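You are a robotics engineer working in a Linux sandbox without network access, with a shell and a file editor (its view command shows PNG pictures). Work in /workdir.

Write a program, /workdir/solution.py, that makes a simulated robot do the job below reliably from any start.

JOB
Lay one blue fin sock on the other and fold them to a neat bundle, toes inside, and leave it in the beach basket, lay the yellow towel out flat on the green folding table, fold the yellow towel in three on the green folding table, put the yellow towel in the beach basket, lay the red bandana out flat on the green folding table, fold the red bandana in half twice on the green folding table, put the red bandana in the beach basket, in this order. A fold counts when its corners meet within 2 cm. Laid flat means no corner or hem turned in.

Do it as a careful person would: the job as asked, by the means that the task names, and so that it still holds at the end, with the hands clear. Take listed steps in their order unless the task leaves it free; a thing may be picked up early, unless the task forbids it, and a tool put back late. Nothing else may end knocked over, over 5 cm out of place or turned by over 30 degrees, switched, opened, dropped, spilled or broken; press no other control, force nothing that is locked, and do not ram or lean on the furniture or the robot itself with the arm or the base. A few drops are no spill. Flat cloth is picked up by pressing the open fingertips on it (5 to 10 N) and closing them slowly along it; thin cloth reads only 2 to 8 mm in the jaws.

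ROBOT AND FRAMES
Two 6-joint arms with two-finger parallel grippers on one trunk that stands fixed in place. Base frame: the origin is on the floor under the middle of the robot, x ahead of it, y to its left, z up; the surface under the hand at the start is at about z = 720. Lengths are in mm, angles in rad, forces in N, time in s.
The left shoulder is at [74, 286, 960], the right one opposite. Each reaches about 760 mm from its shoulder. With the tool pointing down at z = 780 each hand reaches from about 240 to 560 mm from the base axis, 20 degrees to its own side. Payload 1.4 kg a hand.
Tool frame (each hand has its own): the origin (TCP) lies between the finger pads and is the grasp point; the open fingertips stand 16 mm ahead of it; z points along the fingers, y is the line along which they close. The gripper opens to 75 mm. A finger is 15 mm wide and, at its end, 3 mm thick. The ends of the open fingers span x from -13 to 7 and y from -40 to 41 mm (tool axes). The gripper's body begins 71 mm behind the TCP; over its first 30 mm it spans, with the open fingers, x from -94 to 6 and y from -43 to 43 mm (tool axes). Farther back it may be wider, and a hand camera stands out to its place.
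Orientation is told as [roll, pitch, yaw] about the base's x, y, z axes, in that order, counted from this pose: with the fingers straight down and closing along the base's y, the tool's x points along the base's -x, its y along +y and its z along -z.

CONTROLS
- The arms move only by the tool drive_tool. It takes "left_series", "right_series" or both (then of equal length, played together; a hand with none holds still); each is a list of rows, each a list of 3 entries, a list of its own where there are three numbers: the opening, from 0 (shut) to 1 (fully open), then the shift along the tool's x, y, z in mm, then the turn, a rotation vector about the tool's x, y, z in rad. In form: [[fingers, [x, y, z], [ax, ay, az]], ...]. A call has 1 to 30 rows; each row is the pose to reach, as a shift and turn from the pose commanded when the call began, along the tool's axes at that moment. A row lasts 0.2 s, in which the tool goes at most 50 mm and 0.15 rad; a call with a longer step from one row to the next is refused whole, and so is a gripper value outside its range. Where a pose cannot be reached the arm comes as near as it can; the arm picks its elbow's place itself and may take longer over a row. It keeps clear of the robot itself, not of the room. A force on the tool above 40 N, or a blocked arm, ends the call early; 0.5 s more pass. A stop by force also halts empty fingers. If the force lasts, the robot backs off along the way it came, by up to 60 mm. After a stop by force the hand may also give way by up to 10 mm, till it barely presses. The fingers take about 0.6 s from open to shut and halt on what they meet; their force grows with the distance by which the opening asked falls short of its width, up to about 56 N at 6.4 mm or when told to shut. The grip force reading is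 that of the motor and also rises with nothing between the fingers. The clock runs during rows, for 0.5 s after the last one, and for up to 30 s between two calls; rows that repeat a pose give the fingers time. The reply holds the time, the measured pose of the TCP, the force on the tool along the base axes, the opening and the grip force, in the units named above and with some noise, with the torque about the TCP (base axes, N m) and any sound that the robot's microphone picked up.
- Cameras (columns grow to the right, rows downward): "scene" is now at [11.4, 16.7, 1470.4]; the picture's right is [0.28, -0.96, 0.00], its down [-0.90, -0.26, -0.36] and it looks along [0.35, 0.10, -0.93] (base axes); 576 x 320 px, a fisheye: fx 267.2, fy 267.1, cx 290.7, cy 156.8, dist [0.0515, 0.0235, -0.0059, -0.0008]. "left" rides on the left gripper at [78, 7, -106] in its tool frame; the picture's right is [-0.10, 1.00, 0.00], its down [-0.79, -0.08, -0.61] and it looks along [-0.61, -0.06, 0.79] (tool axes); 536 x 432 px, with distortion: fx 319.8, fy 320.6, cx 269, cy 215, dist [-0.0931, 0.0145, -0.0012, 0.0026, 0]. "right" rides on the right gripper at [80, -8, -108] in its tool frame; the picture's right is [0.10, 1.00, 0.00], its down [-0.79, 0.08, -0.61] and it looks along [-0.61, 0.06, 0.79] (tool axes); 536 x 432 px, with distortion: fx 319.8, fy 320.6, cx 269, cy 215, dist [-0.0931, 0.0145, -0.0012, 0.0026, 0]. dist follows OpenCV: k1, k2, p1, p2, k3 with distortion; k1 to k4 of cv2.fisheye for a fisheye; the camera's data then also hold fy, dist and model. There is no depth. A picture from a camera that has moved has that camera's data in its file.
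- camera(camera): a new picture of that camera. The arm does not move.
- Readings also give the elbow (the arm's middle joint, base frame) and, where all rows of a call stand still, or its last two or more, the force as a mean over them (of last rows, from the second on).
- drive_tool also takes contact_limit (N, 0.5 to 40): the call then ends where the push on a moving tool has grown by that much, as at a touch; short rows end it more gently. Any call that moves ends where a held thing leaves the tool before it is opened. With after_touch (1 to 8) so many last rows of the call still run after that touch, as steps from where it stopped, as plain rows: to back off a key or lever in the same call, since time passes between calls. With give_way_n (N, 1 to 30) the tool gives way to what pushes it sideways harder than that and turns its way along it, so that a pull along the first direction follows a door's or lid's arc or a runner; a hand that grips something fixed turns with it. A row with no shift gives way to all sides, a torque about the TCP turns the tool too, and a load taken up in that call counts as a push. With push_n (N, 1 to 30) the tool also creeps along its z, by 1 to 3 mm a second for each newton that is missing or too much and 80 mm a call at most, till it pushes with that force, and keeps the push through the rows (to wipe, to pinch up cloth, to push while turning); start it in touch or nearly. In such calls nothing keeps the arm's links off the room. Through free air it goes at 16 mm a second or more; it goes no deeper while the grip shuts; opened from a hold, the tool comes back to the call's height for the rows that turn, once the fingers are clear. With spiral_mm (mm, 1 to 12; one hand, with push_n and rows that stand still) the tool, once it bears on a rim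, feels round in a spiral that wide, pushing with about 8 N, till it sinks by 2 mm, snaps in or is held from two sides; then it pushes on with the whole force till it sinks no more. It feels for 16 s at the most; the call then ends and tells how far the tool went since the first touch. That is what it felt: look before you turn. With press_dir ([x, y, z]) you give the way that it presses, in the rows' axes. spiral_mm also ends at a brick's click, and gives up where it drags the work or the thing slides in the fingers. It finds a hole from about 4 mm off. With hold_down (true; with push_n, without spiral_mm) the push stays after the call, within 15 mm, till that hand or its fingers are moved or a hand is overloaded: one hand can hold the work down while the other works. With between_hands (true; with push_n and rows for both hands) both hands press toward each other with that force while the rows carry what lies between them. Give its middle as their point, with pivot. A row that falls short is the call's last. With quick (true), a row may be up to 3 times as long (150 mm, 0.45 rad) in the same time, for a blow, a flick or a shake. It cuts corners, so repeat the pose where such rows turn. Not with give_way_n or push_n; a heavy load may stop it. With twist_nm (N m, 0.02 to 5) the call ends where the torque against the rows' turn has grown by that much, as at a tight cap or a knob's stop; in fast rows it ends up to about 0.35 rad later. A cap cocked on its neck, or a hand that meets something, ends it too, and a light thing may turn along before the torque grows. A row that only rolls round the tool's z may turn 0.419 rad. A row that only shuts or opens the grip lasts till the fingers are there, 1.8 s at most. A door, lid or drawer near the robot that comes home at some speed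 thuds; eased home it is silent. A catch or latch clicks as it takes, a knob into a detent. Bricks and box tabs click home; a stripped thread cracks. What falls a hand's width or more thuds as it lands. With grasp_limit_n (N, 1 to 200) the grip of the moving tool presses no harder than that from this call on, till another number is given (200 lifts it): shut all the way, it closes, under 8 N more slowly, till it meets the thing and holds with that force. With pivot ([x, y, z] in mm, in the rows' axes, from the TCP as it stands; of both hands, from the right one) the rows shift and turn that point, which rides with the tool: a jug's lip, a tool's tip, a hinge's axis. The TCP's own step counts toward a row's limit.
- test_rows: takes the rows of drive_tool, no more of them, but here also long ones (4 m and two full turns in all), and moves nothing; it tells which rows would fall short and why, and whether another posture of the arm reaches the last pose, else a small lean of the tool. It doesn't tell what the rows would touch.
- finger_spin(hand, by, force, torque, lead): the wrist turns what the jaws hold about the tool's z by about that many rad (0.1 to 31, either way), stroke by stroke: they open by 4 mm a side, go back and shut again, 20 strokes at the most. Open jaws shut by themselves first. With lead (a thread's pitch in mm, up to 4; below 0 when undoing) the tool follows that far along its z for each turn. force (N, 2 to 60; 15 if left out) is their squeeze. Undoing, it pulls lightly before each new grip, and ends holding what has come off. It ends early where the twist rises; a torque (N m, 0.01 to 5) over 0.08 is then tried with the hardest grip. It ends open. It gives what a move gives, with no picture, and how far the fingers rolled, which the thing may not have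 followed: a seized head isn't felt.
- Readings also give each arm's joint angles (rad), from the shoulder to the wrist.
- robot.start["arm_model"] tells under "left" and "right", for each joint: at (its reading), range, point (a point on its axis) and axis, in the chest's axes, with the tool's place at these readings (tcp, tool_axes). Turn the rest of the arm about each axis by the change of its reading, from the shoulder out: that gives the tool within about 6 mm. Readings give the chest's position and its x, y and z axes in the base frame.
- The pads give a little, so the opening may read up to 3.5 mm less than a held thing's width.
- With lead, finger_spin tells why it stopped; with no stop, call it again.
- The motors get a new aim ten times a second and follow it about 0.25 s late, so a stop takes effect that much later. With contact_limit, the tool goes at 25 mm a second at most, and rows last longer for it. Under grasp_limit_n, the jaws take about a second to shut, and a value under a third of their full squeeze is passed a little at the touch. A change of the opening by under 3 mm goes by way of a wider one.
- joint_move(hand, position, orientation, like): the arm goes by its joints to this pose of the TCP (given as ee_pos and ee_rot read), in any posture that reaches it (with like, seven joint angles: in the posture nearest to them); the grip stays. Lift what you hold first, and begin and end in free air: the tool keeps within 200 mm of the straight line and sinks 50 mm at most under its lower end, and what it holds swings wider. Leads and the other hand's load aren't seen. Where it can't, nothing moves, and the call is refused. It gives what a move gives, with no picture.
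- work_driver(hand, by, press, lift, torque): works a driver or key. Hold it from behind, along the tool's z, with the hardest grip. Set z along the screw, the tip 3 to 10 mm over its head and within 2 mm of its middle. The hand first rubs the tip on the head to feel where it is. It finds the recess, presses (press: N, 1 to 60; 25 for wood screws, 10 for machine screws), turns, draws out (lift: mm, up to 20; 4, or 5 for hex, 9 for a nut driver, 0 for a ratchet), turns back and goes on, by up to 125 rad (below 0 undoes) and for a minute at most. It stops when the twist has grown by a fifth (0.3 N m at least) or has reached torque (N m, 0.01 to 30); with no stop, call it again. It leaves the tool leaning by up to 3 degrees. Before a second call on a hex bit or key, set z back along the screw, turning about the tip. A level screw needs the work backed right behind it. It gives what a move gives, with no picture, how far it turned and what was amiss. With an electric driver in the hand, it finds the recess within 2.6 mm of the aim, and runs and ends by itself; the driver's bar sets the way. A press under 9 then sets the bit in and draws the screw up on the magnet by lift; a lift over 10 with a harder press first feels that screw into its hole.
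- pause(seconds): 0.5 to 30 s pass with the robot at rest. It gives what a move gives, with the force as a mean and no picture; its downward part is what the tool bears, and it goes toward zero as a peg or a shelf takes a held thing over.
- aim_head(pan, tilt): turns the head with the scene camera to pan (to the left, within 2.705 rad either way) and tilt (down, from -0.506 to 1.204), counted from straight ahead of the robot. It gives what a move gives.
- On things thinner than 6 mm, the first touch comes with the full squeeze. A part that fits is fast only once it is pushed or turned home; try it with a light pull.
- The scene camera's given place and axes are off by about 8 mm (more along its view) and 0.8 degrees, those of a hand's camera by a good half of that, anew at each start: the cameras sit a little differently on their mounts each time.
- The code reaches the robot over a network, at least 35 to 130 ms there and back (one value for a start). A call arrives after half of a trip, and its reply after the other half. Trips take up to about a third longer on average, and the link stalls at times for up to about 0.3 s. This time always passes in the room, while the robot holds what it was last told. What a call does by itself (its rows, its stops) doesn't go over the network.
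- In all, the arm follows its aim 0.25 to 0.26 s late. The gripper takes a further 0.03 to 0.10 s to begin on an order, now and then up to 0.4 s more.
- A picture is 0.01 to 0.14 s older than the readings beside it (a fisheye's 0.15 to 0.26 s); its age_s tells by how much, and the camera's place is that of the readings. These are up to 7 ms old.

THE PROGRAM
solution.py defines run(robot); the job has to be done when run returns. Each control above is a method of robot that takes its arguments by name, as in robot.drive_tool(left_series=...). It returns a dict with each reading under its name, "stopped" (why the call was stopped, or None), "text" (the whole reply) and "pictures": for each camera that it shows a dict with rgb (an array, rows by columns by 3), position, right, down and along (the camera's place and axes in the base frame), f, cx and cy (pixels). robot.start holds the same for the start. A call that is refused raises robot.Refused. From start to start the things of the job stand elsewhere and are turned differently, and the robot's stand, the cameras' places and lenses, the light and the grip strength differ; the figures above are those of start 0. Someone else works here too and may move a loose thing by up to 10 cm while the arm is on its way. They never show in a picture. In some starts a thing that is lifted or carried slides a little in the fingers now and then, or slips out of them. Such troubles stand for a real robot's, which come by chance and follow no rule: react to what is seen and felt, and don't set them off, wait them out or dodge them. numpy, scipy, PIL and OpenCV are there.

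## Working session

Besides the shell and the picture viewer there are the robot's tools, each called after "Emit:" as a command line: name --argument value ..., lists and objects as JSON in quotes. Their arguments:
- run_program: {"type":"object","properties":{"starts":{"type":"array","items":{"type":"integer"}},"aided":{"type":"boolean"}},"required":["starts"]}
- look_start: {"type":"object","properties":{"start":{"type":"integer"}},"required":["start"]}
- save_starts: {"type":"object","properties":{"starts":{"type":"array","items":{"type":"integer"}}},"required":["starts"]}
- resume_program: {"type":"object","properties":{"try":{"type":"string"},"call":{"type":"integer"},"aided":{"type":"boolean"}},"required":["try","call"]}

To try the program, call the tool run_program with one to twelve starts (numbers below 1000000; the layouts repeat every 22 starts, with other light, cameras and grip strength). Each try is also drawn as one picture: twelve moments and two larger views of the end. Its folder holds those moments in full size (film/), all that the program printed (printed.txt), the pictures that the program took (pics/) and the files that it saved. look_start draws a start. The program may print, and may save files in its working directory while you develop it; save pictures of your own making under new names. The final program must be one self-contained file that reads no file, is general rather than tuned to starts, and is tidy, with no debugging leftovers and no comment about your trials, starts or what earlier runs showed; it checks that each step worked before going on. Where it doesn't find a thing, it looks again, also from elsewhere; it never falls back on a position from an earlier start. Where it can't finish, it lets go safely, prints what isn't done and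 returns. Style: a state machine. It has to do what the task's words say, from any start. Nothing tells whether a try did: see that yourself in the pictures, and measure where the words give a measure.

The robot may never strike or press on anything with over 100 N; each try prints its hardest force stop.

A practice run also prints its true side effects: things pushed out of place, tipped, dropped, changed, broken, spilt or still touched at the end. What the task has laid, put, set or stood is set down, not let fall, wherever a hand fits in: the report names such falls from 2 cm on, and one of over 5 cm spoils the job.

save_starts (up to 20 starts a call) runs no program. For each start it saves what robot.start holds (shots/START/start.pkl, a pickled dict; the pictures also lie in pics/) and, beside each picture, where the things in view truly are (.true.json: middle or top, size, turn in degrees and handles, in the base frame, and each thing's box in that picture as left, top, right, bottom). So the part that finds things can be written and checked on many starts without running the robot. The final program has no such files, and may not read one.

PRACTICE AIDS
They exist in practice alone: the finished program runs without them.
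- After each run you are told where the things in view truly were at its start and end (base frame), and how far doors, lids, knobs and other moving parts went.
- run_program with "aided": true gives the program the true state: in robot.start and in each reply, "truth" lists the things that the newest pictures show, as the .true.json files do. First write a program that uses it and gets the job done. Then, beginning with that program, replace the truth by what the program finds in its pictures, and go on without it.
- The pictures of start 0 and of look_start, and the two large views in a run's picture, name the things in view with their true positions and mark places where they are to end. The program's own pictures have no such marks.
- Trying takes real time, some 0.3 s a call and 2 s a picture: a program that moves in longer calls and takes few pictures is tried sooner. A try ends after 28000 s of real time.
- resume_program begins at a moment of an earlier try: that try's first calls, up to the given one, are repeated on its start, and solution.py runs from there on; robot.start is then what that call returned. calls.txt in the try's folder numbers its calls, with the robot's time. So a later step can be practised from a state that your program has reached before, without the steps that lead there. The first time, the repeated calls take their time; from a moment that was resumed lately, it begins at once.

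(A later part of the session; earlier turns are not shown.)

```bash
cd /workdir && cat src/g_cloth.py src/k_fold.py src/l_job.py
```

```text
# ---------------------------------------------------------------- towel and bandana: seeing

class Crease:
    """One fold of a cloth.

    It runs turned by so much from the fold before, and is made toward this heading, the cloth's middle lying at x.
    The cloth lies in so many layers before, and has this size along and across afterward.
    """

    def __init__(self, turn, toward, x, layers, size):
        self.turn, self.toward, self.x, self.layers, self.size = turn, toward, x, layers, size


class Fabric:
    """A kind of cloth: its colour, thickness and size, how deep a pinch must go at a corner, and its folds."""

    def __init__(self, name, colour, thickness, sides, bite, creases=()):
        self.name, self.colour, self.thickness, self.sides, self.bite = name, colour, thickness, sides, bite
        self.creases = creases


SOCKS = Fabric("sock", "blue", 5.0, (85.0, 390.0), 40.0)
TOWEL = Fabric("towel", "yellow", 5.0, (295.0, 497.0), 38.0, (Crease(math.pi, math.pi, 490.0, 1, (170.0, 300.0)),))
BANDANA = Fabric("bandana", "red", 2.0, (416.0, 416.0), 33.0,
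                 (Crease(0.0, 0.0, 478.0, 1, (210.0, 418.0)), Crease(math.pi / 2, math.pi, 430.0, 2, (210.0, 210.0))))


class Quad:
    """A flat or folded cloth as a four-sided shape, told along that one of its axes which lies nearest to a hint.

    Its corners run counter-clockwise from the back right one, and are fitted to the straight sides that meet there.
    """

    def __init__(self, patch, hint, bite=0.0):
        box = Rect.around(patch.outline)
        self.patch, self.way = patch, max([*box.axes, *-box.axes], key=lambda axis: axis @ hint)
        points = np.roll(box.corners(), -np.argmin(box.corners() @ (self.way + perp(self.way))), 0)
        self.corners = [HemCorner(points[i], unit([points[i - 1] - points[i], points[i - 3] - points[i]]), bite) for i in range(4)]
        for corner in self.corners:
            point = corner.sighted([patch])
            corner.point = (corner.point if point is None else point) + 4 * corner.inward
        self.points = np.array([corner.point for corner in self.corners])
        self.sides = dist(self.points, np.roll(self.points, -1, 0))

    def excess(self, size):
        """By how much each side is longer than in a rectangle of this size, along and across."""
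        return self.sides - np.tile(size, 2)

    def matches(self, size):
        """Whether the shape is what a neat fold to this size leaves."""
        excess = self.excess(size)
        return excess.min() > -22 and excess[::2].max() < 13 and excess[1::2].max() < 18 and self.nicks().max() < 24

    def nicks(self):
        """How far the cloth stays back from each corner."""
        return np.array([((self.patch.outline - corner.point) @ corner.inward).min() for corner in self.corners])

    def dent(self):
        """How far the sides sink in between the corners."""
        ring = self.patch.outline[self.patch.real & (dist(self.patch.outline[:, None], self.points).min(1) > 45)]
        inward = perp(unit(np.roll(self.points, -1, 0) - self.points))
        return ((ring[:, None] - self.points) * inward).sum(-1).min(1).max(initial=0.0)


class Hold:
    """A place on a cloth's outline to pick it up by, and how much it is worth: most at a corner of its own."""

    def __init__(self, index, spot, worth):
        self.index, self.spot, self.point, self.worth = index, spot, spot.point, worth


class Sheet:
    """A cloth as it lies: which parts of its outline are its own hems and corners rather than folds."""

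    def __init__(self, patch, fabric):
        self.patch, self.fabric = patch, fabric
        image = patch.chart.image
        self.pale = image.min(-1) / (image.max(-1) + 0.05)
        hems = self.beside_border() if fabric is BANDANA else self.square_to_stripes()
        self.hems = ndimage.uniform_filter1d(hems, 7, mode="wrap")
        self.tree = cKDTree(patch.outline)
        self.corners = [(corner, self.freedom(corner)) for corner in patch.corners()]

    def inside(self, layer, depths):
        """A layer's values at these depths inside each point of the outline."""
        patch = self.patch
        normals = unit(ndimage.gaussian_filter1d(patch.normals, 3, axis=0, mode="wrap"))
        cells = patch.chart.cells(patch.outline[:, None] - normals[:, None] * np.asarray(depths)[:, None])
        return ndimage.map_coordinates(layer, [cells[..., 1], cells[..., 0]], order=1)

    def beside_border(self):
        pale = self.inside(self.pale, np.arange(5.0, 33.0))
        ridge = (pale[:, 7:-7] - np.maximum(pale[:, :-14], pale[:, 14:])).max(1)
        return np.clip((ndimage.uniform_filter1d(ridge, 7, mode="wrap") - 0.05) / 0.1, 0, 1)

    def square_to_stripes(self):
        patch, step = self.patch, self.patch.chart.step
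        rows, cols = np.gradient(cv2.GaussianBlur(self.pale, (0, 0), 2 / step), step)
        slope = (cols + 1j * rows) * shrunk(patch.mask, 9 / step)
        grain = slope**4 / (abs(slope)**2 + 1e-9)
        real, imag, power = (self.inside(cv2.GaussianBlur(np.float32(layer), (0, 0), 22 / step), [25.0])[:, 0]
                             for layer in (grain.real, grain.imag, abs(grain)))
        normals = unit(ndimage.gaussian_filter1d(patch.normals, 4, axis=0, mode="wrap")) @ [1, 1j]
        agreement = ((real + 1j * imag) / normals**4).real / (power + 1e-5)
        return np.clip((agreement - 0.35) / 0.4, 0, 1)

    def freedom(self, corner):
        """How sure it is that this is one of the cloth's own corners, lying free."""
        index = self.tree.query(corner.point)[1]
        legs = [self.hems[(index + way * np.arange(10, 26)) % len(self.hems)].mean() for way in (1, -1)]
        return float(corner.squareness()**0.4 * (0.1 + 0.9 * min(legs))**0.7 * (0.2 + 0.8 * max(legs)))

    def holds(self):
        patch, bite = self.patch, self.fabric.bite
        found = [Hold(self.tree.query(corner.point)[1], Spot(corner.point, corner.inward, bite, pointed=True), 0.2 + freedom)
                 for corner, freedom in self.corners]
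        bend = (np.roll(patch.normals, 8, 0) * np.roll(patch.normals, -8, 0)).sum(1)
        for i in range(0, len(patch.outline), 8):
            if patch.real[i] and bend[i] > 0.75 and all(dist(c.point, patch.outline[i]) > 30 for c, _ in self.corners):
                inward = -patch.normals.take(range(i - 5, i + 6), 0, mode="wrap").mean(0)
                found.append(Hold(i, Spot(patch.outline[i], inward, bite - 3), 0.1 + 0.35 * self.hems[i]))
        return found

    def hem_between(self, first, second):
        """How sure it is that one and the same hem runs between two places of the outline."""
        ring, count = self.patch.outline, len(self.hems)
        if (second - first) % count > count / 2:
            first, second = second, first
        run = np.arange(first, first + (second - first) % count + 1) % count
        detour = len(run) * Patch.SPACING / dist(ring[first], ring[second])
        return self.hems[run[8:-8]].mean()**2 * np.clip((1.16 - detour) / 0.1, 0, 1)

    def openness(self):
        return self.patch.area / math.prod(self.fabric.sides)

    def promise(self, a, b):
        """How open the cloth is likely to hang from these two holds."""
        span, short, long = dist(a.point, b.point), *self.fabric.sides
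        if span < 170:
            return 0.0
        hem = self.hem_between(a.index, b.index)
        reach = np.clip((span / short - 0.35) / 0.5, 0, 1) * min(span / long, 1.0)**(0.7 * (1 - hem))
        return a.worth * b.worth * reach * (0.5 if span > 1.06 * long else 0.7 + 2.5 * hem)

    def quad(self):
        """The cloth's shape, told along its longer axis and away from the robot."""
        box = Rect.around(self.patch.outline)
        axis = box.axes[int(box.size[1] > box.size[0] + 80)]
        return Quad(self.patch, axis * math.copysign(1.0, axis[0]), self.fabric.bite)

    def flaws(self):
        """By how many mm the cloth's sides, and its corners, fail to lie as in a full rectangle."""
        quad = self.quad()
        note("FLAT", quad.excess(self.fabric.sides[::-1]).round(), quad.nicks().round(), quad.dent(), true_state(self.fabric.colour, quad.points))  # dbg
        return max(abs(quad.excess(self.fabric.sides[::-1])).max() - 14, quad.dent() - 8), quad.nicks().max() - 11
# ---------------------------------------------------------------- folding towel and bandana

# The way of a hand through a fold: share of the stroke, of the arc's height, of the hand's turn and of its extra tilt.
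FLIP = ((0.04, 0.17, 0.0, 0.3), (0.14, 0.57, 0.05, 0.8), (0.3, 1.0, 0.3, 1.0), (0.45, 1.0, 0.55, 1.0),
        (0.6, 1.0, 0.8, 1.0), (0.8, 0.62, 1.0, 0.7), (0.93, 0.2, 1.0, 0.3), (1.0, 0.0, 1.0, 0.0))
FLIP_TILT = 0.5
# The way of a hand that draws a folded cloth up to the basket and into it:
# ahead of its middle, aside from it, height, and turn.
DRAW_UP = ((130, -400, 25, 0.0), (90, -290, 25, 0.0), (82, -225, 100, 0.0))
DRAW_IN = ((82, -140, 100, 0.0), (72, -50, 80, 0.17), (37, 20, 60, 0.44), (-33, 60, 42, 0.7))


class Fold:
    """A fold in half: a cloth's two back corners are turned over onto the two front ones."""

    def __init__(self, quad, level):
        self.level, self.targets = level, {}
        for held, other in (quad.corners[:2], quad.corners[:1:-1]):
            along, back = sorted(other.sides, key=lambda side: abs(side @ quad.way))
            self.targets[held] = other.point, along, -back

    def path(self, grips, starts, bites):
        """The path on which the hands, holding so far inside their corners, turn them over onto the targets."""
        steps = [{} for _ in FLIP]
        for hand, grip in grips.items():
            start, (point, along, way) = starts[hand], self.targets[grip.spot]
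            across, back = sorted(grip.spot.sides, key=lambda side: side @ way)
            end = point + (bites[hand] @ across) * along - (bites[hand] @ back - 4) * way
            turn = wrap(heading(way) + heading(back) - heading(grip.spot.inward) - heading(grip.spot.closing(start)))
            arc = min(103.0, 0.45 * dist(end, start[:2]))
            for wishes, (gone, up, swung, nod) in zip(steps, FLIP):
                yaw = start[YAW] + swung * turn
                wishes[hand] = (start[:2] + gone * (end - start[:2]) + 8 * math.sin(math.pi * swung) * along,
                                max(self.level + 7 + up * arc, (1 - 2 * gone) * (start[Z] - TABLE_Z)), yaw,
                                (start[TILT] + 0.4 * nod) * direction(yaw))
        return clear_path(steps, starts), steps

    def plan(self):
        """The least strained grips, each hand leaning toward the other, and their strain; no grips if none will do."""
        pairs, best = [], (math.inf, None)
        for spots in itertools.permutations(self.targets):
            pairs += itertools.product(*([Grip(hand, spot, pose, cost - 0.5 * abs(pose[TILT]) + abs(pose[TILT] - FLIP_TILT))
                                          for cost, pose in spot.options(hand, (FLIP_TILT,))
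                                          if direction(pose[YAW]) @ self.targets[spot][1] > 0]
                                         for hand, spot in zip(HANDS, spots)))
        for pair in sorted(pairs, key=lambda pair: pair[0].cost + pair[1].cost)[:5]:
            grips = dict(zip(HANDS, pair))
            try:
                path, steps = self.path(grips, {hand: grip.pose for hand, grip in grips.items()},
                                        {hand: grip.spot.depth * grip.spot.inward for hand, grip in grips.items()})
            except Setback:
                continue
            strain = max(max(abs(pose[YAW] - wishes[hand][2]), 0.6 * dist(lean_of(pose), wishes[hand][3]))
                         for hand in HANDS for pose, wishes in zip(path[hand], steps))
            if strain < best[0] - 0.1 and balls_gap(pair[0].balls, pair[1].balls).min() > ARMS_APART:
                best = strain, grips
        return best

    def make(self, handler, grips):
        rig = handler.rig
        bites = handler.take(grips, 1.0, self.level > handler.fabric.thickness)
        rig.move(self.path(grips, {hand: rig.pose(hand) for hand in HANDS}, bites)[0], 130, 0.8)
        note("arrived", [(rig.arms[h].width, (rig.arms[h].tip() - rig.pose(h)[:3]).round(), rig.pose(h)[3:6]) for h in HANDS], level=2)  # dbg
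        handler.check_held(HANDS)
        shots(rig)  # dbg
        handler.bench.smooth_out({hand: unit(self.targets[grip.spot][2] - self.targets[grip.spot][1]) for hand, grip in grips.items()})
        shots(rig)  # dbg


class Pleat:
    """A fold in three: the cloth is lifted a third of the way from its back hem, and that line is laid on the front hem."""

    RIDGE = 17.0

    def __init__(self, quad, level):
        self.level, self.way, self.targets = 3 * level, quad.way, {}
        for back, front in (quad.corners[:2], quad.corners[:1:-1]):
            across = min(back.sides, key=lambda side: abs(side @ quad.way))
            self.targets[Flank(back.point + 0.34 * (front.point - back.point), quad.way, across)] = front

    def landing(self, spot, corner):
        return corner.point + spot.INSET * spot.across - self.RIDGE * self.way

    def path(self, grips, starts):
        """The path on which the hands carry the line to a little before the hem."""
        steps = [{} for _ in FLIP]
        for hand, grip in grips.items():
            start, end = starts[hand], self.landing(grip.spot, self.targets[grip.spot]) - 15 * self.way
            for wishes, (gone, up, swung, _) in zip(steps, FLIP):
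                yaw = start[YAW] + swung * wrap(heading(grip.spot.across) - start[YAW])
                wishes[hand] = (start[:2] + gone * (end - start[:2]), self.level + 8 + 98 * up, yaw, FLIP_TILT * direction(yaw))
        return clear_path(steps, starts)

    def plan(self):
        """The least strained grips and their strain; no grips if none will do."""
        grips, strain = {}, 0.0
        for hand, (spot, corner) in zip(HANDS, sorted(self.targets.items(), key=lambda target: -target[0].point[1])):
            yaw = heading(spot.across)
            poses = [pose for _, pose in spot.options(hand, (FLIP_TILT,)) if abs(wrap(pose[YAW] - yaw)) < 1]
            end = poise(hand, self.landing(spot, corner), self.level, yaw, FLIP_TILT * spot.across)
            if not poses or end is None:
                return math.inf, None
            grips[hand] = Grip(hand, spot, poses[0], 0.0)
            strain = max(strain, abs(wrap(poses[0][YAW] - yaw)), 2 * dist(lean_of(end), FLIP_TILT * spot.across))
        return strain, grips

    def make(self, handler, grips):
        rig = handler.rig
        handler.take(grips, 1.0)
        rig.move(self.path(grips, {hand: rig.pose(hand) for hand in HANDS}), 130, 0.8)
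        ends = {}
        for hand, grip in grips.items():
            pose, corner = rig.pose(hand), handler.closer(hand, self.targets[grip.spot])
            place = self.landing(grip.spot, corner) + pose[:2] - rig.arms[hand].tip()[:2]
            ends[hand] = place, self.level, pose[YAW], lean_of(pose)
        handler.both([ends], speed=80)
        handler.check_held(HANDS)
        shots(rig)  # dbg
        handler.bench.smooth_out({hand: self.way for hand in HANDS}, sweep=15)


class Folder(SheetHandler):
    """Folds the towel or the bandana and puts it away."""

    def __init__(self, bench, fabric, manner, berth):
        """The manner is Fold or Pleat. The berth is where the held corner ends up in the basket, in the terms of DRAW_IN."""
        super().__init__(bench, fabric)
        self.manner, self.berth = manner, berth
        self.just_tried = False

    def size_before(self, index):
        """The cloth's size along and across the way of this fold, before it is made."""
        return (self.fabric.creases[index - 1].size if index else self.fabric.sides)[::-1]

    def fold(self, index):
        """Slides the cloth to where the hands can make this fold, makes it, or finds it made."""
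        crease, sheet, bench = self.fabric.creases[index], self.look(), self.bench
        patch, way = sheet.patch, turned(self.way, -SIDE[bench.basket_hand] * crease.turn)
        quads = [Quad(patch, hint, self.fabric.bite + 10 * (crease.layers - 1)) for hint in (way, perp(way))]
        quad = quads[0]; note("QUAD", index, patch.centre.round(), heading(quad.way), quad.sides.round(), quad.nicks().round(), quad.dent(), true_local(self.fabric.colour, quad.points[1], quad.way))  # dbg
        if quads[0].matches(crease.size):
            self.way, self.slides, self.just_tried = quads[0].way, 0, False
            return DONE
        quad = next((quad for quad in quads if abs(quad.excess(self.size_before(index))).max() < 28), None)
        turn = quad and wrap(crease.toward - heading(quad.way))
        if quad is None or index == 0 and abs(turn) < 0.3 and max(sheet.flaws()) > self.leeway + 3:
            self.remember([], diagonal=False)
            self.just_tried = False
            return UNDONE
        fold = self.manner(quad, crease.layers * self.fabric.thickness + crease.layers - 1)
        goal = np.array([min(crease.x, 465) if abs(turn) > 0.6 else crease.x, bench.midway(quad.sides[1] / 2 + 33)])
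        strain, grips = fold.plan() if abs(turn) < 0.3 and not self.just_tried else (math.inf, None)
        self.just_tried = strain < (1.0 if abs(turn) < 0.1 and dist(goal, patch.centre) < 25 else 0.6)
        if self.just_tried:
            note("fold", index, strain)  # dbg
            fold.make(self, grips)
            self.way = turned(quad.way, SIDE[bench.basket_hand] * crease.turn)
        else:
            self.slide(patch, goal + 10 * unit(goal - patch.centre), turn)
        return AGAIN

    def leading_corner(self, patch):
        """The corner of the last crease on the basket's side, and the way from the cloth's middle to it."""
        quad = Quad(patch, self.way, 45.0)
        corner = quad.corners[0 if self.bench.basket_hand == "left" else 3]
        return corner, heading(corner.point - patch.centre)

    def draw_in(self, corner, bearing, pad=0.0):
        """Pinches the corner that points toward this bearing, and draws the cloth over the rim to its berth."""
        bench, rig, hand = self.bench, self.rig, self.bench.basket_hand
        square = SIDE[hand] * math.pi / 2 + bench.basket.angle - bearing
        end_bearing = outward(hand, bench.by_basket(*self.berth[:2])) - square - SIDE[hand] * self.berth[3]
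        grips = [Grip(hand, corner, pose, cost + max(0.0, abs(pose[YAW] - end_bearing) - 1.5)) for cost, pose in corner.options(hand)]
        if not grips:
            raise Setback(f"the {self.fabric.name} lies out of reach")
        self.take({hand: min(grips, key=lambda grip: grip.cost)}, 0.5, dip=0.04, pad=pad)
        held = rig.pose(hand)

        def poses(marks):
            return [bench.over_rim(hand, poise(hand, bench.by_basket(*mark[:2]), max(mark[2], self.berth[2] * (mark[1] > 0)),
                                               held[YAW] + square + SIDE[hand] * mark[3])) for mark in marks]

        aside = (held[:2] - bench.basket.centre) @ bench.basket.axes[1] * SIDE[hand]
        approach, entry = ([mark for mark in marks if mark[1] > aside + 25] for marks in (DRAW_UP, DRAW_IN))
        rig.move({hand: [altered(held, height=25 if approach else 70)] + poses(approach)}, speed=100)
        self.check_held([hand])
        bench.track_basket()
        path = poses(entry + [self.berth])
        note("stow", square, [p[[0, 1, 2, 3]].round(1) for p in path[-2:]], dist(lean_of(path[-1]), 0))  # dbg
        rig.move({hand: path}, speed=100)
        self.check_held([hand])
        across = perp(direction(path[-1][YAW]))
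        bench.smooth_out({hand: across * np.sign(across @ (path[-1][:2] - bench.basket.centre))}, sweep=10)

    def stow(self):
        """Turns the folded cloth so that its leading corner points at the basket, or else draws it in."""
        bench, patch = self.bench, self.look().patch
        corner, bearing = self.leading_corner(patch)
        entry = bench.by_basket(*DRAW_IN[0][:2])
        goal = np.array([np.clip(entry[0], 440, 520), bench.middle])
        if abs(wrap(heading(entry - patch.centre) - bearing)) > 0.2 or patch.centre[0] < goal[0] - 80:
            turn = wrap(heading(entry - goal) - bearing)
            if not self.slides and self.plan_slide(patch, self.course(patch, goal, 0.6 * OVERTURN * turn))[1]:
                self.slides += 1
                self.slide(patch, goal, turn)
                return AGAIN
        self.draw_in(corner, bearing)
        return DONE

    def check_stowed(self):
        """Sees whether the cloth lies within the rim, and draws it further in if not."""
        bench = self.bench
        patches = bench.look_into_basket(self.fabric.colour)
        share = (bench.basket.inside(patches[0].cells()) > -15).mean() if patches else 0.0
        if patches: show("in" + self.fabric.name, patches[0].chart, [bench.basket.corners(), patches[0].outline], [], self.fabric.colour); note("IN", share, patches[0].area, Quad(patches[0], direction(0)).sides.round(), true_local(self.fabric.colour, bench.basket.centre, bench.basket.axes[0]))  # dbg
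        if share > 0.9:
            return DONE
        if share < 0.05:
            return UNDONE
        berth = bench.by_basket(*self.berth[:2])
        corners = [corner for corner in Quad(patches[0], self.way, 45.0).corners if bench.basket.inside(corner.point) > 35]
        if not corners:
            raise Setback(f"the {self.fabric.name} hangs over the basket's rim")
        corner = min(corners, key=lambda corner: dist(corner.point, berth))
        self.draw_in(corner, heading(corner.point - patches[0].centre), pad=self.berth[2] - 8)
        return AGAIN
# ---------------------------------------------------------------- the job

class State:
    """A step of the job: what looks and acts, how often it may, and which step to go back to if its start is spoilt."""

    def __init__(self, name, act, turns, back=None):
        self.name, self.act, self.turns, self.back = name, act, turns, back or name


def sheet_states(sheet, folds):
    name = sheet.fabric.name
    lay_out, stow = f"lay the {name} out flat", f"put the {name} in the basket"
    return [State(lay_out, sheet.lay_out, 40),
            *(State(f"fold the {name} {how}", functools.partial(sheet.fold, i), 20, lay_out) for i, how in enumerate(folds)),
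            State(stow, sheet.stow, 6),
            State(f"check the {name} in the basket", sheet.check_stowed, 5, stow)]


def job_states(bench):
    socks = SockHandler(bench)
    towel = Folder(bench, TOWEL, Pleat, berth=(-135, 72, 18, 0.75))
    bandana = Folder(bench, BANDANA, Fold, berth=(-85, 72, 36, 0.75))
    return [State("find the table and the basket", bench.set_up, 3),
            State("lay one sock on the other", socks.stack, 10),
            State("fold the toes in", lambda: socks.fold(0), 6),
            State("fold the cuffs over", lambda: socks.fold(1), 6),
            State("put the socks in the basket", socks.stow, 4),
            State("check the socks in the basket", socks.check_stowed, 4, "put the socks in the basket"),
            State("make room for the towel", bandana.make_room, 6),
            *sheet_states(towel, ["in three"]),
            *sheet_states(bandana, ["in half", "in half again"])]


def attempt(action):
    """Tells what an action tells, or None after a setback."""
    try:
        return action()
    except Setback as setback:
        print(f"Setback: {setback}")
        note("SETBACK", setback)  # dbg
        return None


def work_through(bench, states):
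    """Runs the state machine, and returns the states that it did not get through."""
    names, index = [state.name for state in states], 0
    while index < len(states) and states[index].turns:
        state = states[index]
        state.turns -= 1
        outcome = attempt(state.act)
        if outcome != AGAIN: note("STATE", state.name, {0: "DONE", 2: "UNDONE", None: "setback"}[outcome])  # dbg
        if outcome is None:
            attempt(bench.let_go)
        elif outcome == DONE:
            index += 1
        elif outcome == UNDONE:
            index = names.index(state.back)
    return names[index:]


def run(robot):
    bench = Bench(Rig(robot))
    left = work_through(bench, job_states(bench))
    attempt(bench.park)
    print("Not done: " + "; ".join(left) if left else "The job is done.")
```

```bash
cd /workdir && cat src/b_vision.py | sed -n 1,251p; cat dev/exp22.py; cat dev/plan.txt; cat dev/tw; cat dev/ed.py
```

```text
# ---------------------------------------------------------------- pictures

TABLE_COLOUR = np.array([0.68, 1.0, 0.85], np.float32)


def disc(radius):
    size = 2 * max(1, int(round(radius))) + 1
    return cv2.getStructuringElement(cv2.MORPH_ELLIPSE, (size, size))


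def grown(mask, radius):
    return cv2.dilate(mask.astype(np.uint8), disc(radius)) > 0


def shrunk(mask, radius):
    return cv2.erode(mask.astype(np.uint8), disc(radius)) > 0


def pieces(mask, least):
    """The connected parts of a mask with at least so many pixels, largest first."""
    count, labels, stats, _ = cv2.connectedComponentsWithStats(mask.astype(np.uint8))
    order = sorted(range(1, count), key=lambda i: -stats[i, cv2.CC_STAT_AREA])
    return [labels == i for i in order if stats[i, cv2.CC_STAT_AREA] >= least]


def coloured(image, name):
    """Which pixels have this colour, in an image scaled so that the table shows as TABLE_COLOUR."""
    r, g, b = image[..., 0], image[..., 1], image[..., 2]
    if name == "green":
        return (g > 1.14 * r) & (g < 2.3 * r + 0.05) & (b < 1.03 * g) & (b > 0.62 * g) & (g > 0.22)
    if name == "blue":
        return (b > 1.3 * g + 0.03) & (b > 1.8 * r + 0.05)
    if name == "yellow":
        return (r > 0.92 * g) & (r < 1.55 * g) & (b < 0.66 * g - 0.03) & (g > 0.25)
    if name == "red":
        return (r > 1.55 * g + 0.04) & (r > 1.6 * b + 0.04) & (b > 0.62 * g - 0.04)
    if name == "white":
        return (r > 0.9 * g) & (r > 0.9 * b) & (r > 0.85)
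    if name == "tan":
        return (r > 1.0 * g) & (r < 1.8 * g) & (b < 0.75 * g) & (g > 0.1)
    if name == "weave":
        return (r > 0.92 * g) & (r < 1.6 * g) & (b < 0.75 * g) & ((b > 0.45 * g) | (g - b < 0.42))
    return (image.max(-1) < 0.55) & (image.max(-1) - image.min(-1) < 0.09)


class View:
    """One picture with the model of the camera that took it."""

    def __init__(self, picture):
        self.rgb = np.ascontiguousarray(picture["rgb"], dtype=np.uint8)
        self.origin = np.array(picture["position"], float)
        self.axes = np.array([picture[k] for k in ("right", "down", "along")], float).T
        self.focal = np.array([picture["f"], picture.get("fy", picture["f"])], float)
        self.centre = np.array([picture["cx"], picture["cy"]], float)
        self.fisheye = picture.get("model") == "fisheye"
        self.lens = np.array(picture.get("dist", np.zeros(5)), float)
        self.image = None
        self.hidden = np.zeros(self.rgb.shape[:2], bool)

    def balance(self, fallback):
        """Scales the colours by those of the table, and returns the table's colour."""
        rows, cols = np.mgrid[2:self.rgb.shape[0]:6, 2:self.rgb.shape[1]:6].reshape(2, -1)
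        x, y = self.on_plane(np.column_stack([cols, rows]), TABLE_Z).T
        samples = self.rgb[rows, cols].astype(np.float32)
        r, g, b = samples.T
        table = ((g > 1.17 * r) & (g < 2.1 * r) & (b < 1.12 * g) & (b > 0.65 * g) & (g > 40)
                 & (x > 150) & (x < 850) & (abs(y) < 700))
        colour = np.median(samples[table], axis=0) if table.sum() > 120 else fallback
        self.image = self.rgb.astype(np.float32) * (TABLE_COLOUR / colour).astype(np.float32)
        return colour

    def remounted(self, mount):
        """This view with the camera shifted (mm) and turned (mrad) along its own axes."""
        view = copy.copy(self)
        view.origin = self.origin + self.axes @ mount[:3]
        view.axes = self.axes @ spin(mount[3:] / 1000)
        return view

    def pixels(self, points):
        """Where points of the base frame show; far outside the picture if they do not."""
        local = (np.asarray(points, float) - self.origin) @ self.axes
        x, y, z = local[..., 0], local[..., 1], local[..., 2]
        k = self.lens
        if self.fisheye:
            r = np.maximum(np.hypot(x, y), 1e-9)
            t = np.arctan2(r, z)
            t2 = t * t
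            scale = t * (1 + t2 * (k[0] + t2 * (k[1] + t2 * (k[2] + t2 * k[3])))) / r
            u, v, seen = x * scale, y * scale, t < 1.45
        else:
            depth = np.maximum(z, 1e-3)
            x, y = x / depth, y / depth
            r2 = np.minimum(x * x + y * y, 4.0)
            scale = 1 + r2 * (k[0] + r2 * (k[1] + r2 * k[4]))
            u = x * scale + 2 * k[2] * x * y + k[3] * (r2 + 2 * x * x)
            v = y * scale + k[2] * (r2 + 2 * y * y) + 2 * k[3] * x * y
            seen = r2 < 2.2
        return np.where(seen[..., None], np.stack([u, v], -1) * self.focal + self.centre, -1e4)

    def rays(self, pixels):
        pixels = np.asarray(pixels, float).reshape(-1, 1, 2)
        matrix = np.array([[self.focal[0], 0, self.centre[0]], [0, self.focal[1], self.centre[1]], [0, 0, 1]])
        undistort = cv2.fisheye.undistortPoints if self.fisheye else cv2.undistortPoints
        flat = undistort(pixels, matrix, self.lens).reshape(-1, 2)
        return np.column_stack([flat, np.ones(len(flat))]) @ self.axes.T

    def on_plane(self, pixels, z):
        rays = self.rays(pixels)
        return self.origin[:2] + rays[:, :2] * ((z - self.origin[2]) / np.minimum(rays[:, 2:], -1e-3))


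class Chart:
    """A view redrawn as seen from straight above: columns run along x, rows along y."""

    def __init__(self, view, low, high, step, height=3.0):
        self.low, self.step = np.array(low, float), step
        xs, ys = (np.arange(low[i], high[i], step) for i in range(2))
        self.grid = np.stack(np.meshgrid(xs, ys), -1)
        level = np.full(self.grid.shape[:2] + (1,), TABLE_Z + height)
        where = view.pixels(np.concatenate([self.grid, level], -1)).astype(np.float32)
        self.image = cv2.remap(view.image, where, None, cv2.INTER_LINEAR)
        self.seen = cv2.remap((~view.hidden).astype(np.float32), where, None, cv2.INTER_LINEAR) > 0.99

    def complete_with(self, other):
        fresh = other.seen & ~self.seen
        self.image[fresh] = other.image[fresh]
        self.seen |= fresh

    def mask(self, colour):
        return coloured(self.image, colour) & self.seen

    def cells(self, xy):
        return (np.asarray(xy, float) - self.low) / self.step

    def at(self, layer, xy):
        """The values of a layer of this chart at points of the table."""
        cells = np.round(self.cells(xy)).astype(int)
        return layer[np.clip(cells[..., 1], 0, layer.shape[0] - 1), np.clip(cells[..., 0], 0, layer.shape[1] - 1)]

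    def polygon(self, corners):
        layer = np.zeros(self.seen.shape, np.uint8)
        cv2.fillPoly(layer, [np.round(self.cells(corners)).astype(np.int32)], 1)
        return layer > 0

    def depth(self, mask):
        """How many mm each cell lies inside the mask."""
        return cv2.distanceTransform(mask.astype(np.uint8), cv2.DIST_L2, 5) * self.step

    def patches(self, colour, least, within=None):
        """The pieces of cloth of this colour, with their white pattern, from an area of least mm2 on."""
        allowed = self.seen if within is None else within
        mask = self.mask(colour) & allowed
        if colour != "blue":
            core = grown(shrunk(mask, 2 / self.step), 2 / self.step)
            mask = core | (self.mask("white") & allowed & grown(core, 26 / self.step))
            bridged = shrunk(grown(mask, 9 / self.step), 9 / self.step)
            mask |= bridged & ~self.mask("green") & self.seen
        mask = grown(shrunk(mask, 2 / self.step), 2 / self.step)
        found = [ndimage.binary_fill_holes(part) for part in pieces(mask, least / self.step**2)]
        return [Patch(self, part) for part in found if (part & self.mask(colour)).sum() > 0.3 * part.sum()]


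class Patch:
    """The outline of a thing on a chart: points counter-clockwise, 2 mm apart."""

    SPACING = 2.0

    def __init__(self, chart, mask):
        self.chart, self.mask = chart, mask
        self.area = mask.sum() * chart.step**2
        self.centre = chart.grid[mask].mean(0)
        contour = max(cv2.findContours(mask.astype(np.uint8), cv2.RETR_EXTERNAL, cv2.CHAIN_APPROX_NONE)[0], key=len)
        ring = contour[:, 0].astype(float)[::1 if cv2.contourArea(contour, True) > 0 else -1]
        ring = ndimage.gaussian_filter1d(chart.low + chart.step * ring, 1.0, axis=0, mode="wrap")
        ring = np.vstack([ring, ring[:1]])
        run = np.r_[0, np.cumsum(dist(ring[1:], ring[:-1]))]
        marks = np.linspace(0, run[-1], max(8, int(run[-1] / self.SPACING)), endpoint=False)
        ring = np.column_stack([np.interp(marks, run, ring[:, i]) for i in range(2)])
        self.normals = -perp(unit(np.roll(ring, -2, 0) - np.roll(ring, 2, 0)))
        self.outline = ring + 0.5 * chart.step * self.normals
        self.real = chart.at(shrunk(chart.seen, 3 / chart.step + 1), self.outline)
        inner = (self.outline > chart.low + 4) & (self.outline < chart.grid[-1, -1] - 4)
        self.real &= inner.all(1)

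    def cells(self):
        return self.chart.grid[self.mask]

    def farthest(self, way):
        return self.outline[np.argmax(self.outline @ way)]

    def corners(self, leg=34.0, widest=2.3):
        """The places where the outline comes to a point."""
        ring, count = self.outline, len(self.outline)
        k = int(leg / self.SPACING)
        before, after = unit(ring - np.roll(ring, k, 0)), unit(np.roll(ring, -k, 0) - ring)
        turn = np.arctan2((perp(before) * after).sum(1), (before * after).sum(1))
        peaks = (turn == ndimage.maximum_filter1d(turn, k, mode="wrap")) & (turn > math.pi - widest)
        peaks &= ndimage.minimum_filter1d(self.real, k, mode="wrap")
        return [Corner(*(ring[(i + way * np.arange(count // 2)) % count] for way in (1, -1)), k)
                for i in np.nonzero(peaks)[0] if count > 4 * k]


class Corner:
    """A point of an outline, with the two straight edges that leave it."""

    def __init__(self, onward, backward, k):
        self.edges, self.lengths, anchors, self.crook = [], [], [], 0.0
        for side in (onward, backward):
            leg = side[3:k + 1]
            way = np.linalg.eigh(np.cov(leg.T))[1][:, 1]
            way = way * np.sign(way @ (leg[-1] - leg[0]))
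            off = abs((side - leg.mean(0)) @ perp(way))
            strays = np.nonzero(off[k:] > 3 + 0.16 * np.arange(len(off) - k))[0]
            self.edges.append(way)
            self.lengths.append(Patch.SPACING * (k + strays[0] if len(strays) else len(side)))
            self.crook = max(self.crook, off[3:k + 1].max())
            anchors.append(leg.mean(0))
        self.angle = math.acos(np.clip(self.edges[0] @ self.edges[1], -1, 1))
        self.inward = unit(self.edges[0] + self.edges[1])
        normals = perp(self.edges)
        meet = np.linalg.lstsq(normals, (normals * anchors).sum(1), rcond=None)[0]
        self.blunt = float(dist(meet, onward[0]))
        self.point = meet if self.blunt < 7 else onward[0]

    def squareness(self):
        """How much this looks like one of the cloth's own corners lying free, from 0 to 1."""
        flaws = (self.angle - math.pi / 2) / 0.3, self.crook / 2.5, self.blunt / 9
        return math.exp(-0.5 * sum(flaw**2 for flaw in flaws))


class Rect:
    """A rectangle on the table: its middle, the heading of its first side, and its two sizes."""

    def __init__(self, centre, angle, size):
        self.centre, self.angle, self.size = np.array(centre, float), angle, np.array(size, float)
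        self.axes = np.array([direction(angle), perp(direction(angle))])

    @classmethod
    def around(cls, points):
        """The smallest rectangle round the points, its first side the one nearer to the x axis."""
        centre, size, degrees = cv2.minAreaRect(np.asarray(points, np.float32))
        quarter = round(degrees / 90)
        return cls(centre, math.radians(degrees - 90 * quarter), size[::-1] if quarter % 2 else size)

    def corners(self, margin=0.0):
        signs = np.array([[-1, -1], [1, -1], [1, 1], [-1, 1]])
        return self.centre + (signs * (self.size / 2 + margin)) @ self.axes

    def inside(self, xy):
        """How far points lie inside; negative outside."""
        return (self.size / 2 - abs((np.asarray(xy, float) - self.centre) @ self.axes.T)).min(-1)
PLAN=eval(open('/workdir/dev/plan.txt').read())
_make=Fold.make
def make(self,handler,grips):
    global LAYER_TRIES
    if self.level>handler.fabric.thickness and V['trials']:
        C=corners('red'); h=min(HANDS,key=lambda h:dist(C[:,:2],grips[h].spot.point).min()); keep=LAYER_TRIES; g=grips[h]
        handler.left_behind=lambda *a:[Handler.left_behind(handler,*a)]
        while V['trials']:
            g.spot.depth,g.spot.gap,roll,steady=t=V['trials'].pop(0); LAYER_TRIES=((0.0,roll),); C=corners('red'); C=C[np.argsort(dist(C[:,:2],g.spot.point))[:2]]; note('TRIAL',t,(C-np.r_[g.spot.point,720]).round())
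            try: handler.take({h:g},steady,True)
            except Setback as e: pass
        LAYER_TRIES=keep; del handler.left_behind; handler.just_tried=False
    else: _make(self,handler,grips)
Fold.make=make
def experiment(robot):
    V.update(trials=[],real=2400,do='STB'); V.update(PLAN.get('all',{})); V.update(PLAN.get(START,{})); open('variant.txt','w').write(str(PLAN.get(START,'')))
    b=setup(robot); S=job_states(b); st=[]
    if 'S' in V['do']: st+=S[1:6]
    else:
        for i in range(4):
            try: P=Handler(b,SOCKS).find()
            except Setback: break
            for p in P:
                c=p.chart.grid[p.chart.depth(p.mask)>25]; c=c[c[:,0]<590]; toss(b,c[dist(c,p.centre).argmin()],SockHandler(b).berth())
            if len(P)==2: break
    if 'T' in V['do']: st+=S[6:11]
    if 'B' in V['do']:
        if 'T' not in V['do']:
            def away():
                p=Handler(b,TOWEL).find()[0]; h=OTHER[b.basket_hand]; s=SheetHandler(b,TOWEL)
                if abs(p.outline[:,1]-b.middle).min()<285: e=np.array([300,SIDE[h]*min(450,(SIDE[h]*b.table.corners()[:,1]).max()-70)]); s.shift_heap(one_hand_grip(Bulk(p.centre,(1,0),3),[h]),e+[90,0],e)
                return DONE
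            st+=[State('away',away,2)]
        st+=S[11:]
    note('LEFT',work_through(b,st)); b.park()
{'all':dict(real=2300),
0:dict(do='TB'),1:dict(do='TB'),3:dict(do='TB'),7:dict(do='TB'),10:dict(do='TB'),8:dict(do='STB'),
**{s:dict(do='B',trials=(2*[(43,55,.03,1),(50,42,0,1),(43,55,0,1),(55,67,.02,1),(43,55,.03,.5)])[i%5:i%5+4]) for i,s in enumerate((2,4,6,11,14,20))}}#!/bin/sh
R=$1; shift
for s in "$@"; do echo == $s; W=150 /workdir/dev/ev $R $s "FLAT|tug|smooth|pair|single|slide|QUAD|STATE.*DONE|SETB|\] IN|taut|shift" | sed -E 's/(pair [0-9.]+).*/\1/; s/sides \[[^]]*\] //; s/(slide).*\] (-?[0-9.]+ [0-9]+) \[\[.*/\1 \2/; s/FLAT //; s/T open//; s/ z \[[^]]*\]//; s/(taut [0-9]+).*length ([0-9]+).*/\1 \2/; s/STATE //; s/([0-9]{2,})\.[0-9]+/\1/g' | awk '/QUAD . \[[-0-9 ]*\] [-0-9.]* \[[45][0-9][0-9] [0-9]* [45]/{next} {print}' | uniq -f1 | awk '{ if ($2 ~ /^(pair|slide|taut|tug|smooth|single)/) {$1=""; printf " >%s",$0} else printf "\n%s",$0 }' | head -${N:-40}; echo; done
def sub(f,*pairs):
    s=open(f).read()
    for a,b in zip(pairs[::2],pairs[1::2]):
        assert s.count(a)>=1,(f,a); s=s.replace(a,b)
    open(f,'w').write(s)

def cut(f,a,b,new):
    s=open(f).read(); i=s.index(a); j=s.index(b,i) if b else len(s); open(f,'w').write(s[:i]+new+s[j:])
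```

```bash
cd /workdir && cat src/j_socks.py; cat dev/debug.py; cat dev/exp24.py; cat dev/pk.py
```

```text
# ---------------------------------------------------------------- socks: handling

# The ways of a hand that carries a sock's end, and that folds it over: share of the stroke, and height.
FOLD_ARC = ((0.12, 30), (0.35, 55), (0.6, 55), (0.85, 28), (1.0, 8))
CARRY_ARC = ((0.0, 0.4), (0.25, 1.0), (0.8, 1.0), (1.0, 0.5), (1.0, 0.0))


def end_among(cells, like):
    """The tip of the strip of cloth that covers these cells about where that spot lies."""
    close = cells[dist(cells, like.point) < dist(cells, like.point).min() + 70]
    tip = close[close @ like.inward < (close @ like.inward).min() + 35].mean(0)
    inward = unit(unit(cells[dist(cells, tip) < 90].mean(0) - tip) + like.inward)
    return Spot(tip + ((close - tip) @ inward).min() * inward, inward, like.depth, like.slack)


class SockHandler(Handler):
    """Pairs and folds the socks and puts them away."""

    def __init__(self, bench):
        super().__init__(bench, SOCKS)
        self.lower = None

    def lone_sock(self, mask):
        """One whole sock out of the mask, parted from the other where they merely touch."""
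        chart = self.chart
        for waist in np.array([1, 12, 22, 30]) / chart.step:
            patches = [Patch(chart, grown(core, 1.2 * waist) & mask) for core in pieces(shrunk(mask, waist), 2000 / chart.step**2)]
            single = [patch for patch in patches if Sock.shown_by(patch)]
            if single:
                return Sock(max(single, key=lambda patch: patch.real.mean()))
        raise Setback("no sock lies flat by itself")

    def look(self):
        """Finds the sock that is to lie below, and tells those ends of the other that do not lie on it yet."""
        patches = self.find()
        chart, mask = self.chart, np.any([patch.mask for patch in patches], axis=0)
        self.lower = self.lower or self.lone_sock(mask)
        upper, self.lower = sorted(self.lower.pair(chart, mask), key=lambda sock: sock.centre @ (self.lower.foot + self.lower.leg))
        beside = shrunk(mask & ~chart.polygon(self.lower.outline), 11 / chart.step)
        cells, astray = chart.grid[grown(beside, 11 / chart.step)], {}
        for index, end in enumerate(upper.ends()):
            if (dist(cells, end.point) < 75).sum() * chart.step**2 > 1000:
                astray[index] = end_among(cells, end)
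        show("socks", chart, [upper.outline, self.lower.outline], [[s.point for s in astray.values()], [s.point + 40 * s.inward for s in astray.values()]], "blue")  # dbg
        note("SOCKS", [round(p.area) for p in patches], dist(upper.toe, self.lower.toe), dist(upper.cuff, self.lower.cuff), list(astray))  # dbg
        return astray

    def awkwardness(self, shift):
        """How hard it is to get at both ends of the lower sock once it is shifted so."""
        spots = [spot.shifted(shift) for spot in self.lower.ends()]
        grips = [one_hand_grip(spot) if spot.point[0] > self.bench.near + 20 else None for spot in spots]
        return sum(100.0 if grip is None else grip.cost + max(0.0, 260 - grip.spot.point[0]) / 100
                   for grip in grips) + 0.6 * shift.any()

    def carry_end(self, spot, goal, height):
        """Takes a sock by the end at this spot, so high over the table, to lie as the goal does."""
        turn, plans = wrap(heading(goal.inward) - heading(spot.inward)), []
        for hand in HANDS:
            for cost, pose in spot.options(hand):
                start, end = spot.point + spot.depth * spot.inward, goal.point + (spot.depth - 6) * goal.inward
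                path = [poise(hand, start + share * (end - start) + 0.35 * up**2 * (height - 15) * goal.inward, 14 + up * height,
                              pose[YAW] + share * turn, lean_of(pose)) for share, up in CARRY_ARC]
                if all(step is not None for step in path):
                    strain = max(abs(path[-1][YAW] - pose[YAW] - turn), dist(lean_of(path[-1]), 0))
                    plans.append((Grip(hand, spot, pose, cost + strain), path))
        if not plans:
            raise Setback("the socks lie out of reach")
        grip, path = min(plans, key=lambda plan: plan[0].cost)
        self.take({grip.hand: grip}, 1.0)
        self.rig.move({grip.hand: path}, speed=130)
        self.check_held([grip.hand])
        self.bench.smooth_out({grip.hand: -goal.inward}, sweep=25)

    def stack(self):
        """Draws the lower sock into reach if need be, else lays the other's cuff on its cuff, else toe on toe."""
        astray = self.look()
        if not astray:
            return DONE
        cuff = self.lower.ends()[1]
        shift = min((run * unit(cuff.point - self.lower.centre) for run in range(0, 240, 30)), key=self.awkwardness)
        if shift.any() and len(astray) == 2:
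            self.carry_end(cuff, cuff.shifted(shift), 0.0)
        else:
            self.carry_end(astray[max(astray)], self.lower.ends()[max(astray)], 120.0)
        return AGAIN

    def turn_over(self, spot, target, level):
        """Folds the end at this spot over, so that its tip comes to lie at the target, on cloth this high."""
        way = unit(target - spot.point)
        turn = 2 * wrap(heading(way) - heading(spot.inward))
        onward = turned(spot.inward, turn)
        grip = one_hand_grip(spot)
        if grip is None:
            raise Setback("the socks lie out of reach")
        hand = grip.hand
        self.take({hand: grip}, 0.7, dip=0.07)
        pose = self.rig.pose(hand)
        stroke = target - (spot.depth - 10) * onward - pose[:2]
        self.rig.move({hand: [poise(hand, pose[:2] + share * stroke, level + rise, pose[YAW] + share * turn,
                                    (1 - share) * lean_of(pose)) for share, rise in FOLD_ARC]}, speed=110)
        self.check_held([hand])
        self.bench.smooth_out({hand: onward}, sweep=20)
        shots(self.rig, [hand])  # dbg

    def fold(self, index):
        """Folds one more toe (index 0) or cuff (1) over the pair's middle third, if one still sticks out."""
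        patch, end = self.find()[0], self.lower.ends()[index]
        share, level = ((0.64, 16.0), (0.33, 22.0))[index]
        target, cells = self.lower.point(share), patch.cells()
        out = cells[dist(cells, end.point) < dist(cells, target) - 100]
        show("sockfold", self.chart, [self.lower.outline], [[target], out[::40]], "blue"); note("SOCKFOLD", index, patch.area, len(out) * 4, Rect.around(patch.outline).size.round(), true_local("blue", patch.centre, self.lower.leg))  # dbg
        if len(out) * self.chart.step**2 < 1200:
            return DONE
        self.turn_over(end_among(out, end), target, level)
        return AGAIN

    def berth(self):
        """Where the bundle goes: into the basket's far outer corner, or its near inner one if that is out of reach."""
        bench = self.bench
        places = [bench.by_basket(*place) for place in ((115, 70), (70, 70), (-115, -65))]
        return next((place for place in places if dist(place, ARM_BASE[bench.basket_hand]) < 650), places[-1])

    def stow(self):
        """Grips the bundle and sets it down in the basket."""
        bench, rig, hand = self.bench, self.rig, self.bench.basket_hand
        patch, axis = self.find()[0], unit(self.lower.point(0.67) - self.lower.point(0.33))
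        grip = one_hand_grip(Bulk(patch.centre, axis, 0.8), [hand])
        if grip is None:
            raise Setback("the socks lie out of reach")
        self.take({hand: grip}, pad=8.0)
        held = rig.pose(hand)
        rig.move({hand: [poise(hand, place, 170, held[YAW]) for place in (held[:2], self.berth())]}, speed=150)
        bench.track_basket()
        place, offset = self.berth(), held[:2] - patch.centre
        rig.move({hand: [bench.over_rim(hand, poise(hand, place + share * offset, height, held[YAW]))
                         for share, height in ((-1.0, 130), (0.0, 70), (1.0, 18))]}, speed=110)
        self.check_held([hand])
        bench.release([hand], gap=45)
        return DONE

    def check_stowed(self):
        bench = self.bench
        patches = bench.look_into_basket(self.fabric.colour)
        if patches: show("insock", patches[0].chart, [bench.basket.corners(), patches[0].outline], [], "blue"); note("IN", patches[0].area, Rect.around(patches[0].outline).size.round(), true_local("blue", bench.basket.centre, bench.basket.axes[0]))  # dbg
        return DONE if patches and (bench.basket.inside(patches[0].cells()) > -15).mean() > 0.8 else UNDONE
"""development aids: log file, annotated pictures, robot proxy"""
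import os, time, pickle, numpy as np, cv2
np.set_printoptions(suppress=True, precision=2, linewidth=220)
S = dict(n=0, t=0.0, truth={}, k=0, live=False, t0=time.time(), log=[], quiet=False)
def note(*a, level=1):
    line = '[%d %.0fs] ' % (S['n'], S['t']) + ' '.join(('%.2f' % x) if isinstance(x, (float, np.floating)) else str(x).replace('\n', '') for x in a)
    if not S['live']:
        if level < 2 and not S['quiet']: print(line)
        return
    open('full.txt', 'a').write(line + '\n')
    if level < 2: open('log.txt', 'a').write(line + '\n')
COL = [(255, 0, 255), (255, 255, 0), (0, 140, 255), (255, 255, 255), (0, 0, 0), (0, 255, 0)]
def draw(chart, lines=(), points=(), size=None, text=''):
    im = (chart.image * 130).clip(0, 255).astype('u1')[..., ::-1].copy()
    im[~chart.seen] = im[~chart.seen] // 2 + np.array([50, 0, 50], 'u1')
    k = chart.step if size is None else size / max(im.shape[:2])
    im = cv2.resize(im, None, fx=k, fy=k, interpolation=cv2.INTER_LINEAR)
    P = lambda p: np.round((chart.cells(np.asarray(p, float)[..., :2]) + 0.5) * k - 0.5).astype(np.int32)
    for i, l in enumerate(lines):
        if l is not None and len(l): cv2.polylines(im, [P(l)], True, COL[i % 6], 1)
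    for i, p in enumerate(points):
        if p is not None and len(p):
            for q in np.atleast_2d(p): cv2.circle(im, tuple(int(v) for v in P(q)), 3, COL[i % 6], -1)
    im = np.ascontiguousarray(im.transpose(1, 0, 2)[::-1, ::-1])
    cv2.putText(im, text, (3, 16), 0, 0.55, (255, 255, 255), 1, cv2.LINE_AA)
    return im
def own(name):
    t = truth(name)
    return np.array(t[0]['own_corners']) if t else np.zeros((0, 3))
def nearest(name, p):
    c = own(name)
    if not len(c): return None
    d = np.linalg.norm(c - p, axis=1); return '#%d:%.0f' % (d.argmin(), d.min())
def lowest(name, rig):
    c = own(name)
    return round(max(a.tip()[2] for a in rig.arms.values()) - c[:, 2].min()) if len(c) else None
def show(name, chart, lines=(), points=(), colour=None):
    points = list(points) + [None] * (2 - len(points)) + [own(colour)]
    if not S['live']:
        S['last'] = draw(chart, lines, points, text=name); return
    os.makedirs('dbg', exist_ok=True); S['k'] += 1
    cv2.imwrite('dbg/%03d_%04d_%s.jpg' % (S['k'], S['n'], name.replace(' ', '_')), draw(chart, lines, points, text='%d %s' % (S['n'], name)))
def truth(name):
    return S['truth'].get(name)
class Proxy:
    def __init__(self, robot, n=0):
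        self.r = robot; self.start = robot.start; self.Refused = robot.Refused; S['live'] = True; S['n'] = n; self.last = robot.start
        self.eat(robot.start)
    def eat(self, r):
        if 'time' in r: S['t'] = r['time']; self.last = r
        T = {}
        for t in r.get('truth', []) or []:
            if 'own_corners' in t: T.setdefault(t['name'].split()[0], []).append(t)
        S['truth'].update(T)
    def __getattr__(self, name):
        def f(**kw):
            if time.time() - S['t0'] > V.get('real', 1e9) or os.path.exists('/workdir/dev/STOP'): raise TimeoutError('out of real time')
            r = getattr(self.r, name)(**kw); S['n'] += 1; self.eat(r)
            if r.get('stopped'): note('STOPPED', r['stopped'])
            if name == 'camera':
                os.makedirs('meta', exist_ok=True)
                c = kw['camera']
                pickle.dump(dict(camera=c, picture=r['pictures'][c], truth=r.get('truth'),
                                 reply={k: v for k, v in self.last.items() if k not in ('pictures', 'text', 'truth')}), open('meta/%04d.pkl' % S['n'], 'wb'))
            else:
                extra = [l for l in r['text'].split('\n') if not l.startswith(('left_', 'right_', 'chest', 'head', 'time', 'stop', 'left joints allow', 'right joints allow'))]
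                if extra: note('TEXT', extra)
            return r
        return f
V={}
PICS=[]
def shots(rig,hs=('left','right')):
    if V.get('shots'):
        for h in hs: PICS.append(rig.snapshot(h).rgb[20:330,60:480])
def true_state(colour, points=None):
    t = truth(colour)
    if not t: return ''
    C = np.array(t[0]['own_corners']); s = 'T open %.2f top %d sides %s z %s' % (t[0]['lies_open'], t[0]['top_z'] - 720, np.linalg.norm((C - np.roll(C, 1, 0))[:, :2], axis=1).round(), (C[:, 2] - 720).round())
    if points is not None and t[0]['lies_open'] > 0.9: s += ' in %s' % np.linalg.norm(np.array(points)[:, None] - C[:, :2], axis=-1).min(1).round()
    return s
def true_local(colour, origin, way):
    t = truth(colour)
    if not t: return ''
    C = np.vstack([k['own_corners'] for k in t]); A = np.array([way, [-way[1], way[0]]])
    return 'T %s top %d' % (np.column_stack([(C[:, :2] - origin) @ A.T, C[:, 2] - 720]).round().astype(int).tolist(), max(k['top_z'] for k in t) - 720)
def zerr(sp):
    s=top(sp,'Z'); q=Quad(s.patch,sp.way); C=corners('yellow'); o=[]
    for back,front in (q.points[:2],q.points[:1:-1]):
        side=C[np.argsort(abs((C[:,:2]-back)@perp(q.way)))[:2]]; side=side[np.argsort(side[:,:2]@q.way)]
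        c,hem=(side[:,:2]-back)@q.way; apex=(489-hem+c)/2; lat=(side[0,:2]-back)@perp(q.way)
        o.append(np.round([hem,c,apex,hem-min(c+163,2*apex-c-163),c-abs(hem-163),lat,side[0,2]-720]))
    note('ZERR hem c apex e1 e2 lat z',o)
def experiment(robot):
    V.update(tol=(30,40)); V.update(popq())
    b=setup(robot); sp=job_states(b)[7].act.__self__; rig=b.rig; sp.way=sp.look().quad().way
    if work_through(b,[State('lay',sp.lay_out,4),State('fold',lambda:sp.fold(0),6,'lay')]): return
    zerr(sp)
    work_through(b,[State('stow',sp.stow,3),State('check',sp.check_stowed,1)]); shots(rig,[b.basket_hand]); flush()
"""pk.py width cols run start:call ... : debug pictures nearest to those calls"""
import sys,cv2,numpy as np,glob
w=int(sys.argv[1]); n=int(sys.argv[2]); out=[]
for a in sys.argv[4:]:
    s,ks=a.split(':')
    for k in ks.split(','):
        fs=sorted(glob.glob(f'/workdir/runs/{sys.argv[3]}_start{s}/dbg/*.jpg'))[::-1]; f=min(fs,key=lambda f:abs(int(f.split('/')[-1].split('_')[1])-int(k)))
        im=cv2.imread(f); H,W=im.shape[:2]
        if W>900: im=im[max(0,H-660):H-30,max(0,W//2-400):W//2+300]
        elif W>600: im=im[80:-80,50:-50]
        im=cv2.resize(im,(w,int(w*0.9)),interpolation=cv2.INTER_AREA); cv2.putText(im,s+' '+f.split('/')[-1][5:-4],(3,12),0,0.42,(255,255,255),1,cv2.LINE_AA); out.append(im)
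while len(out)%n: out.append(out[0]*0)
cv2.imwrite('/workdir/tmp/a.png',np.vstack([np.hstack(out[i:i+n]) for i in range(0,len(out),n)]))
```

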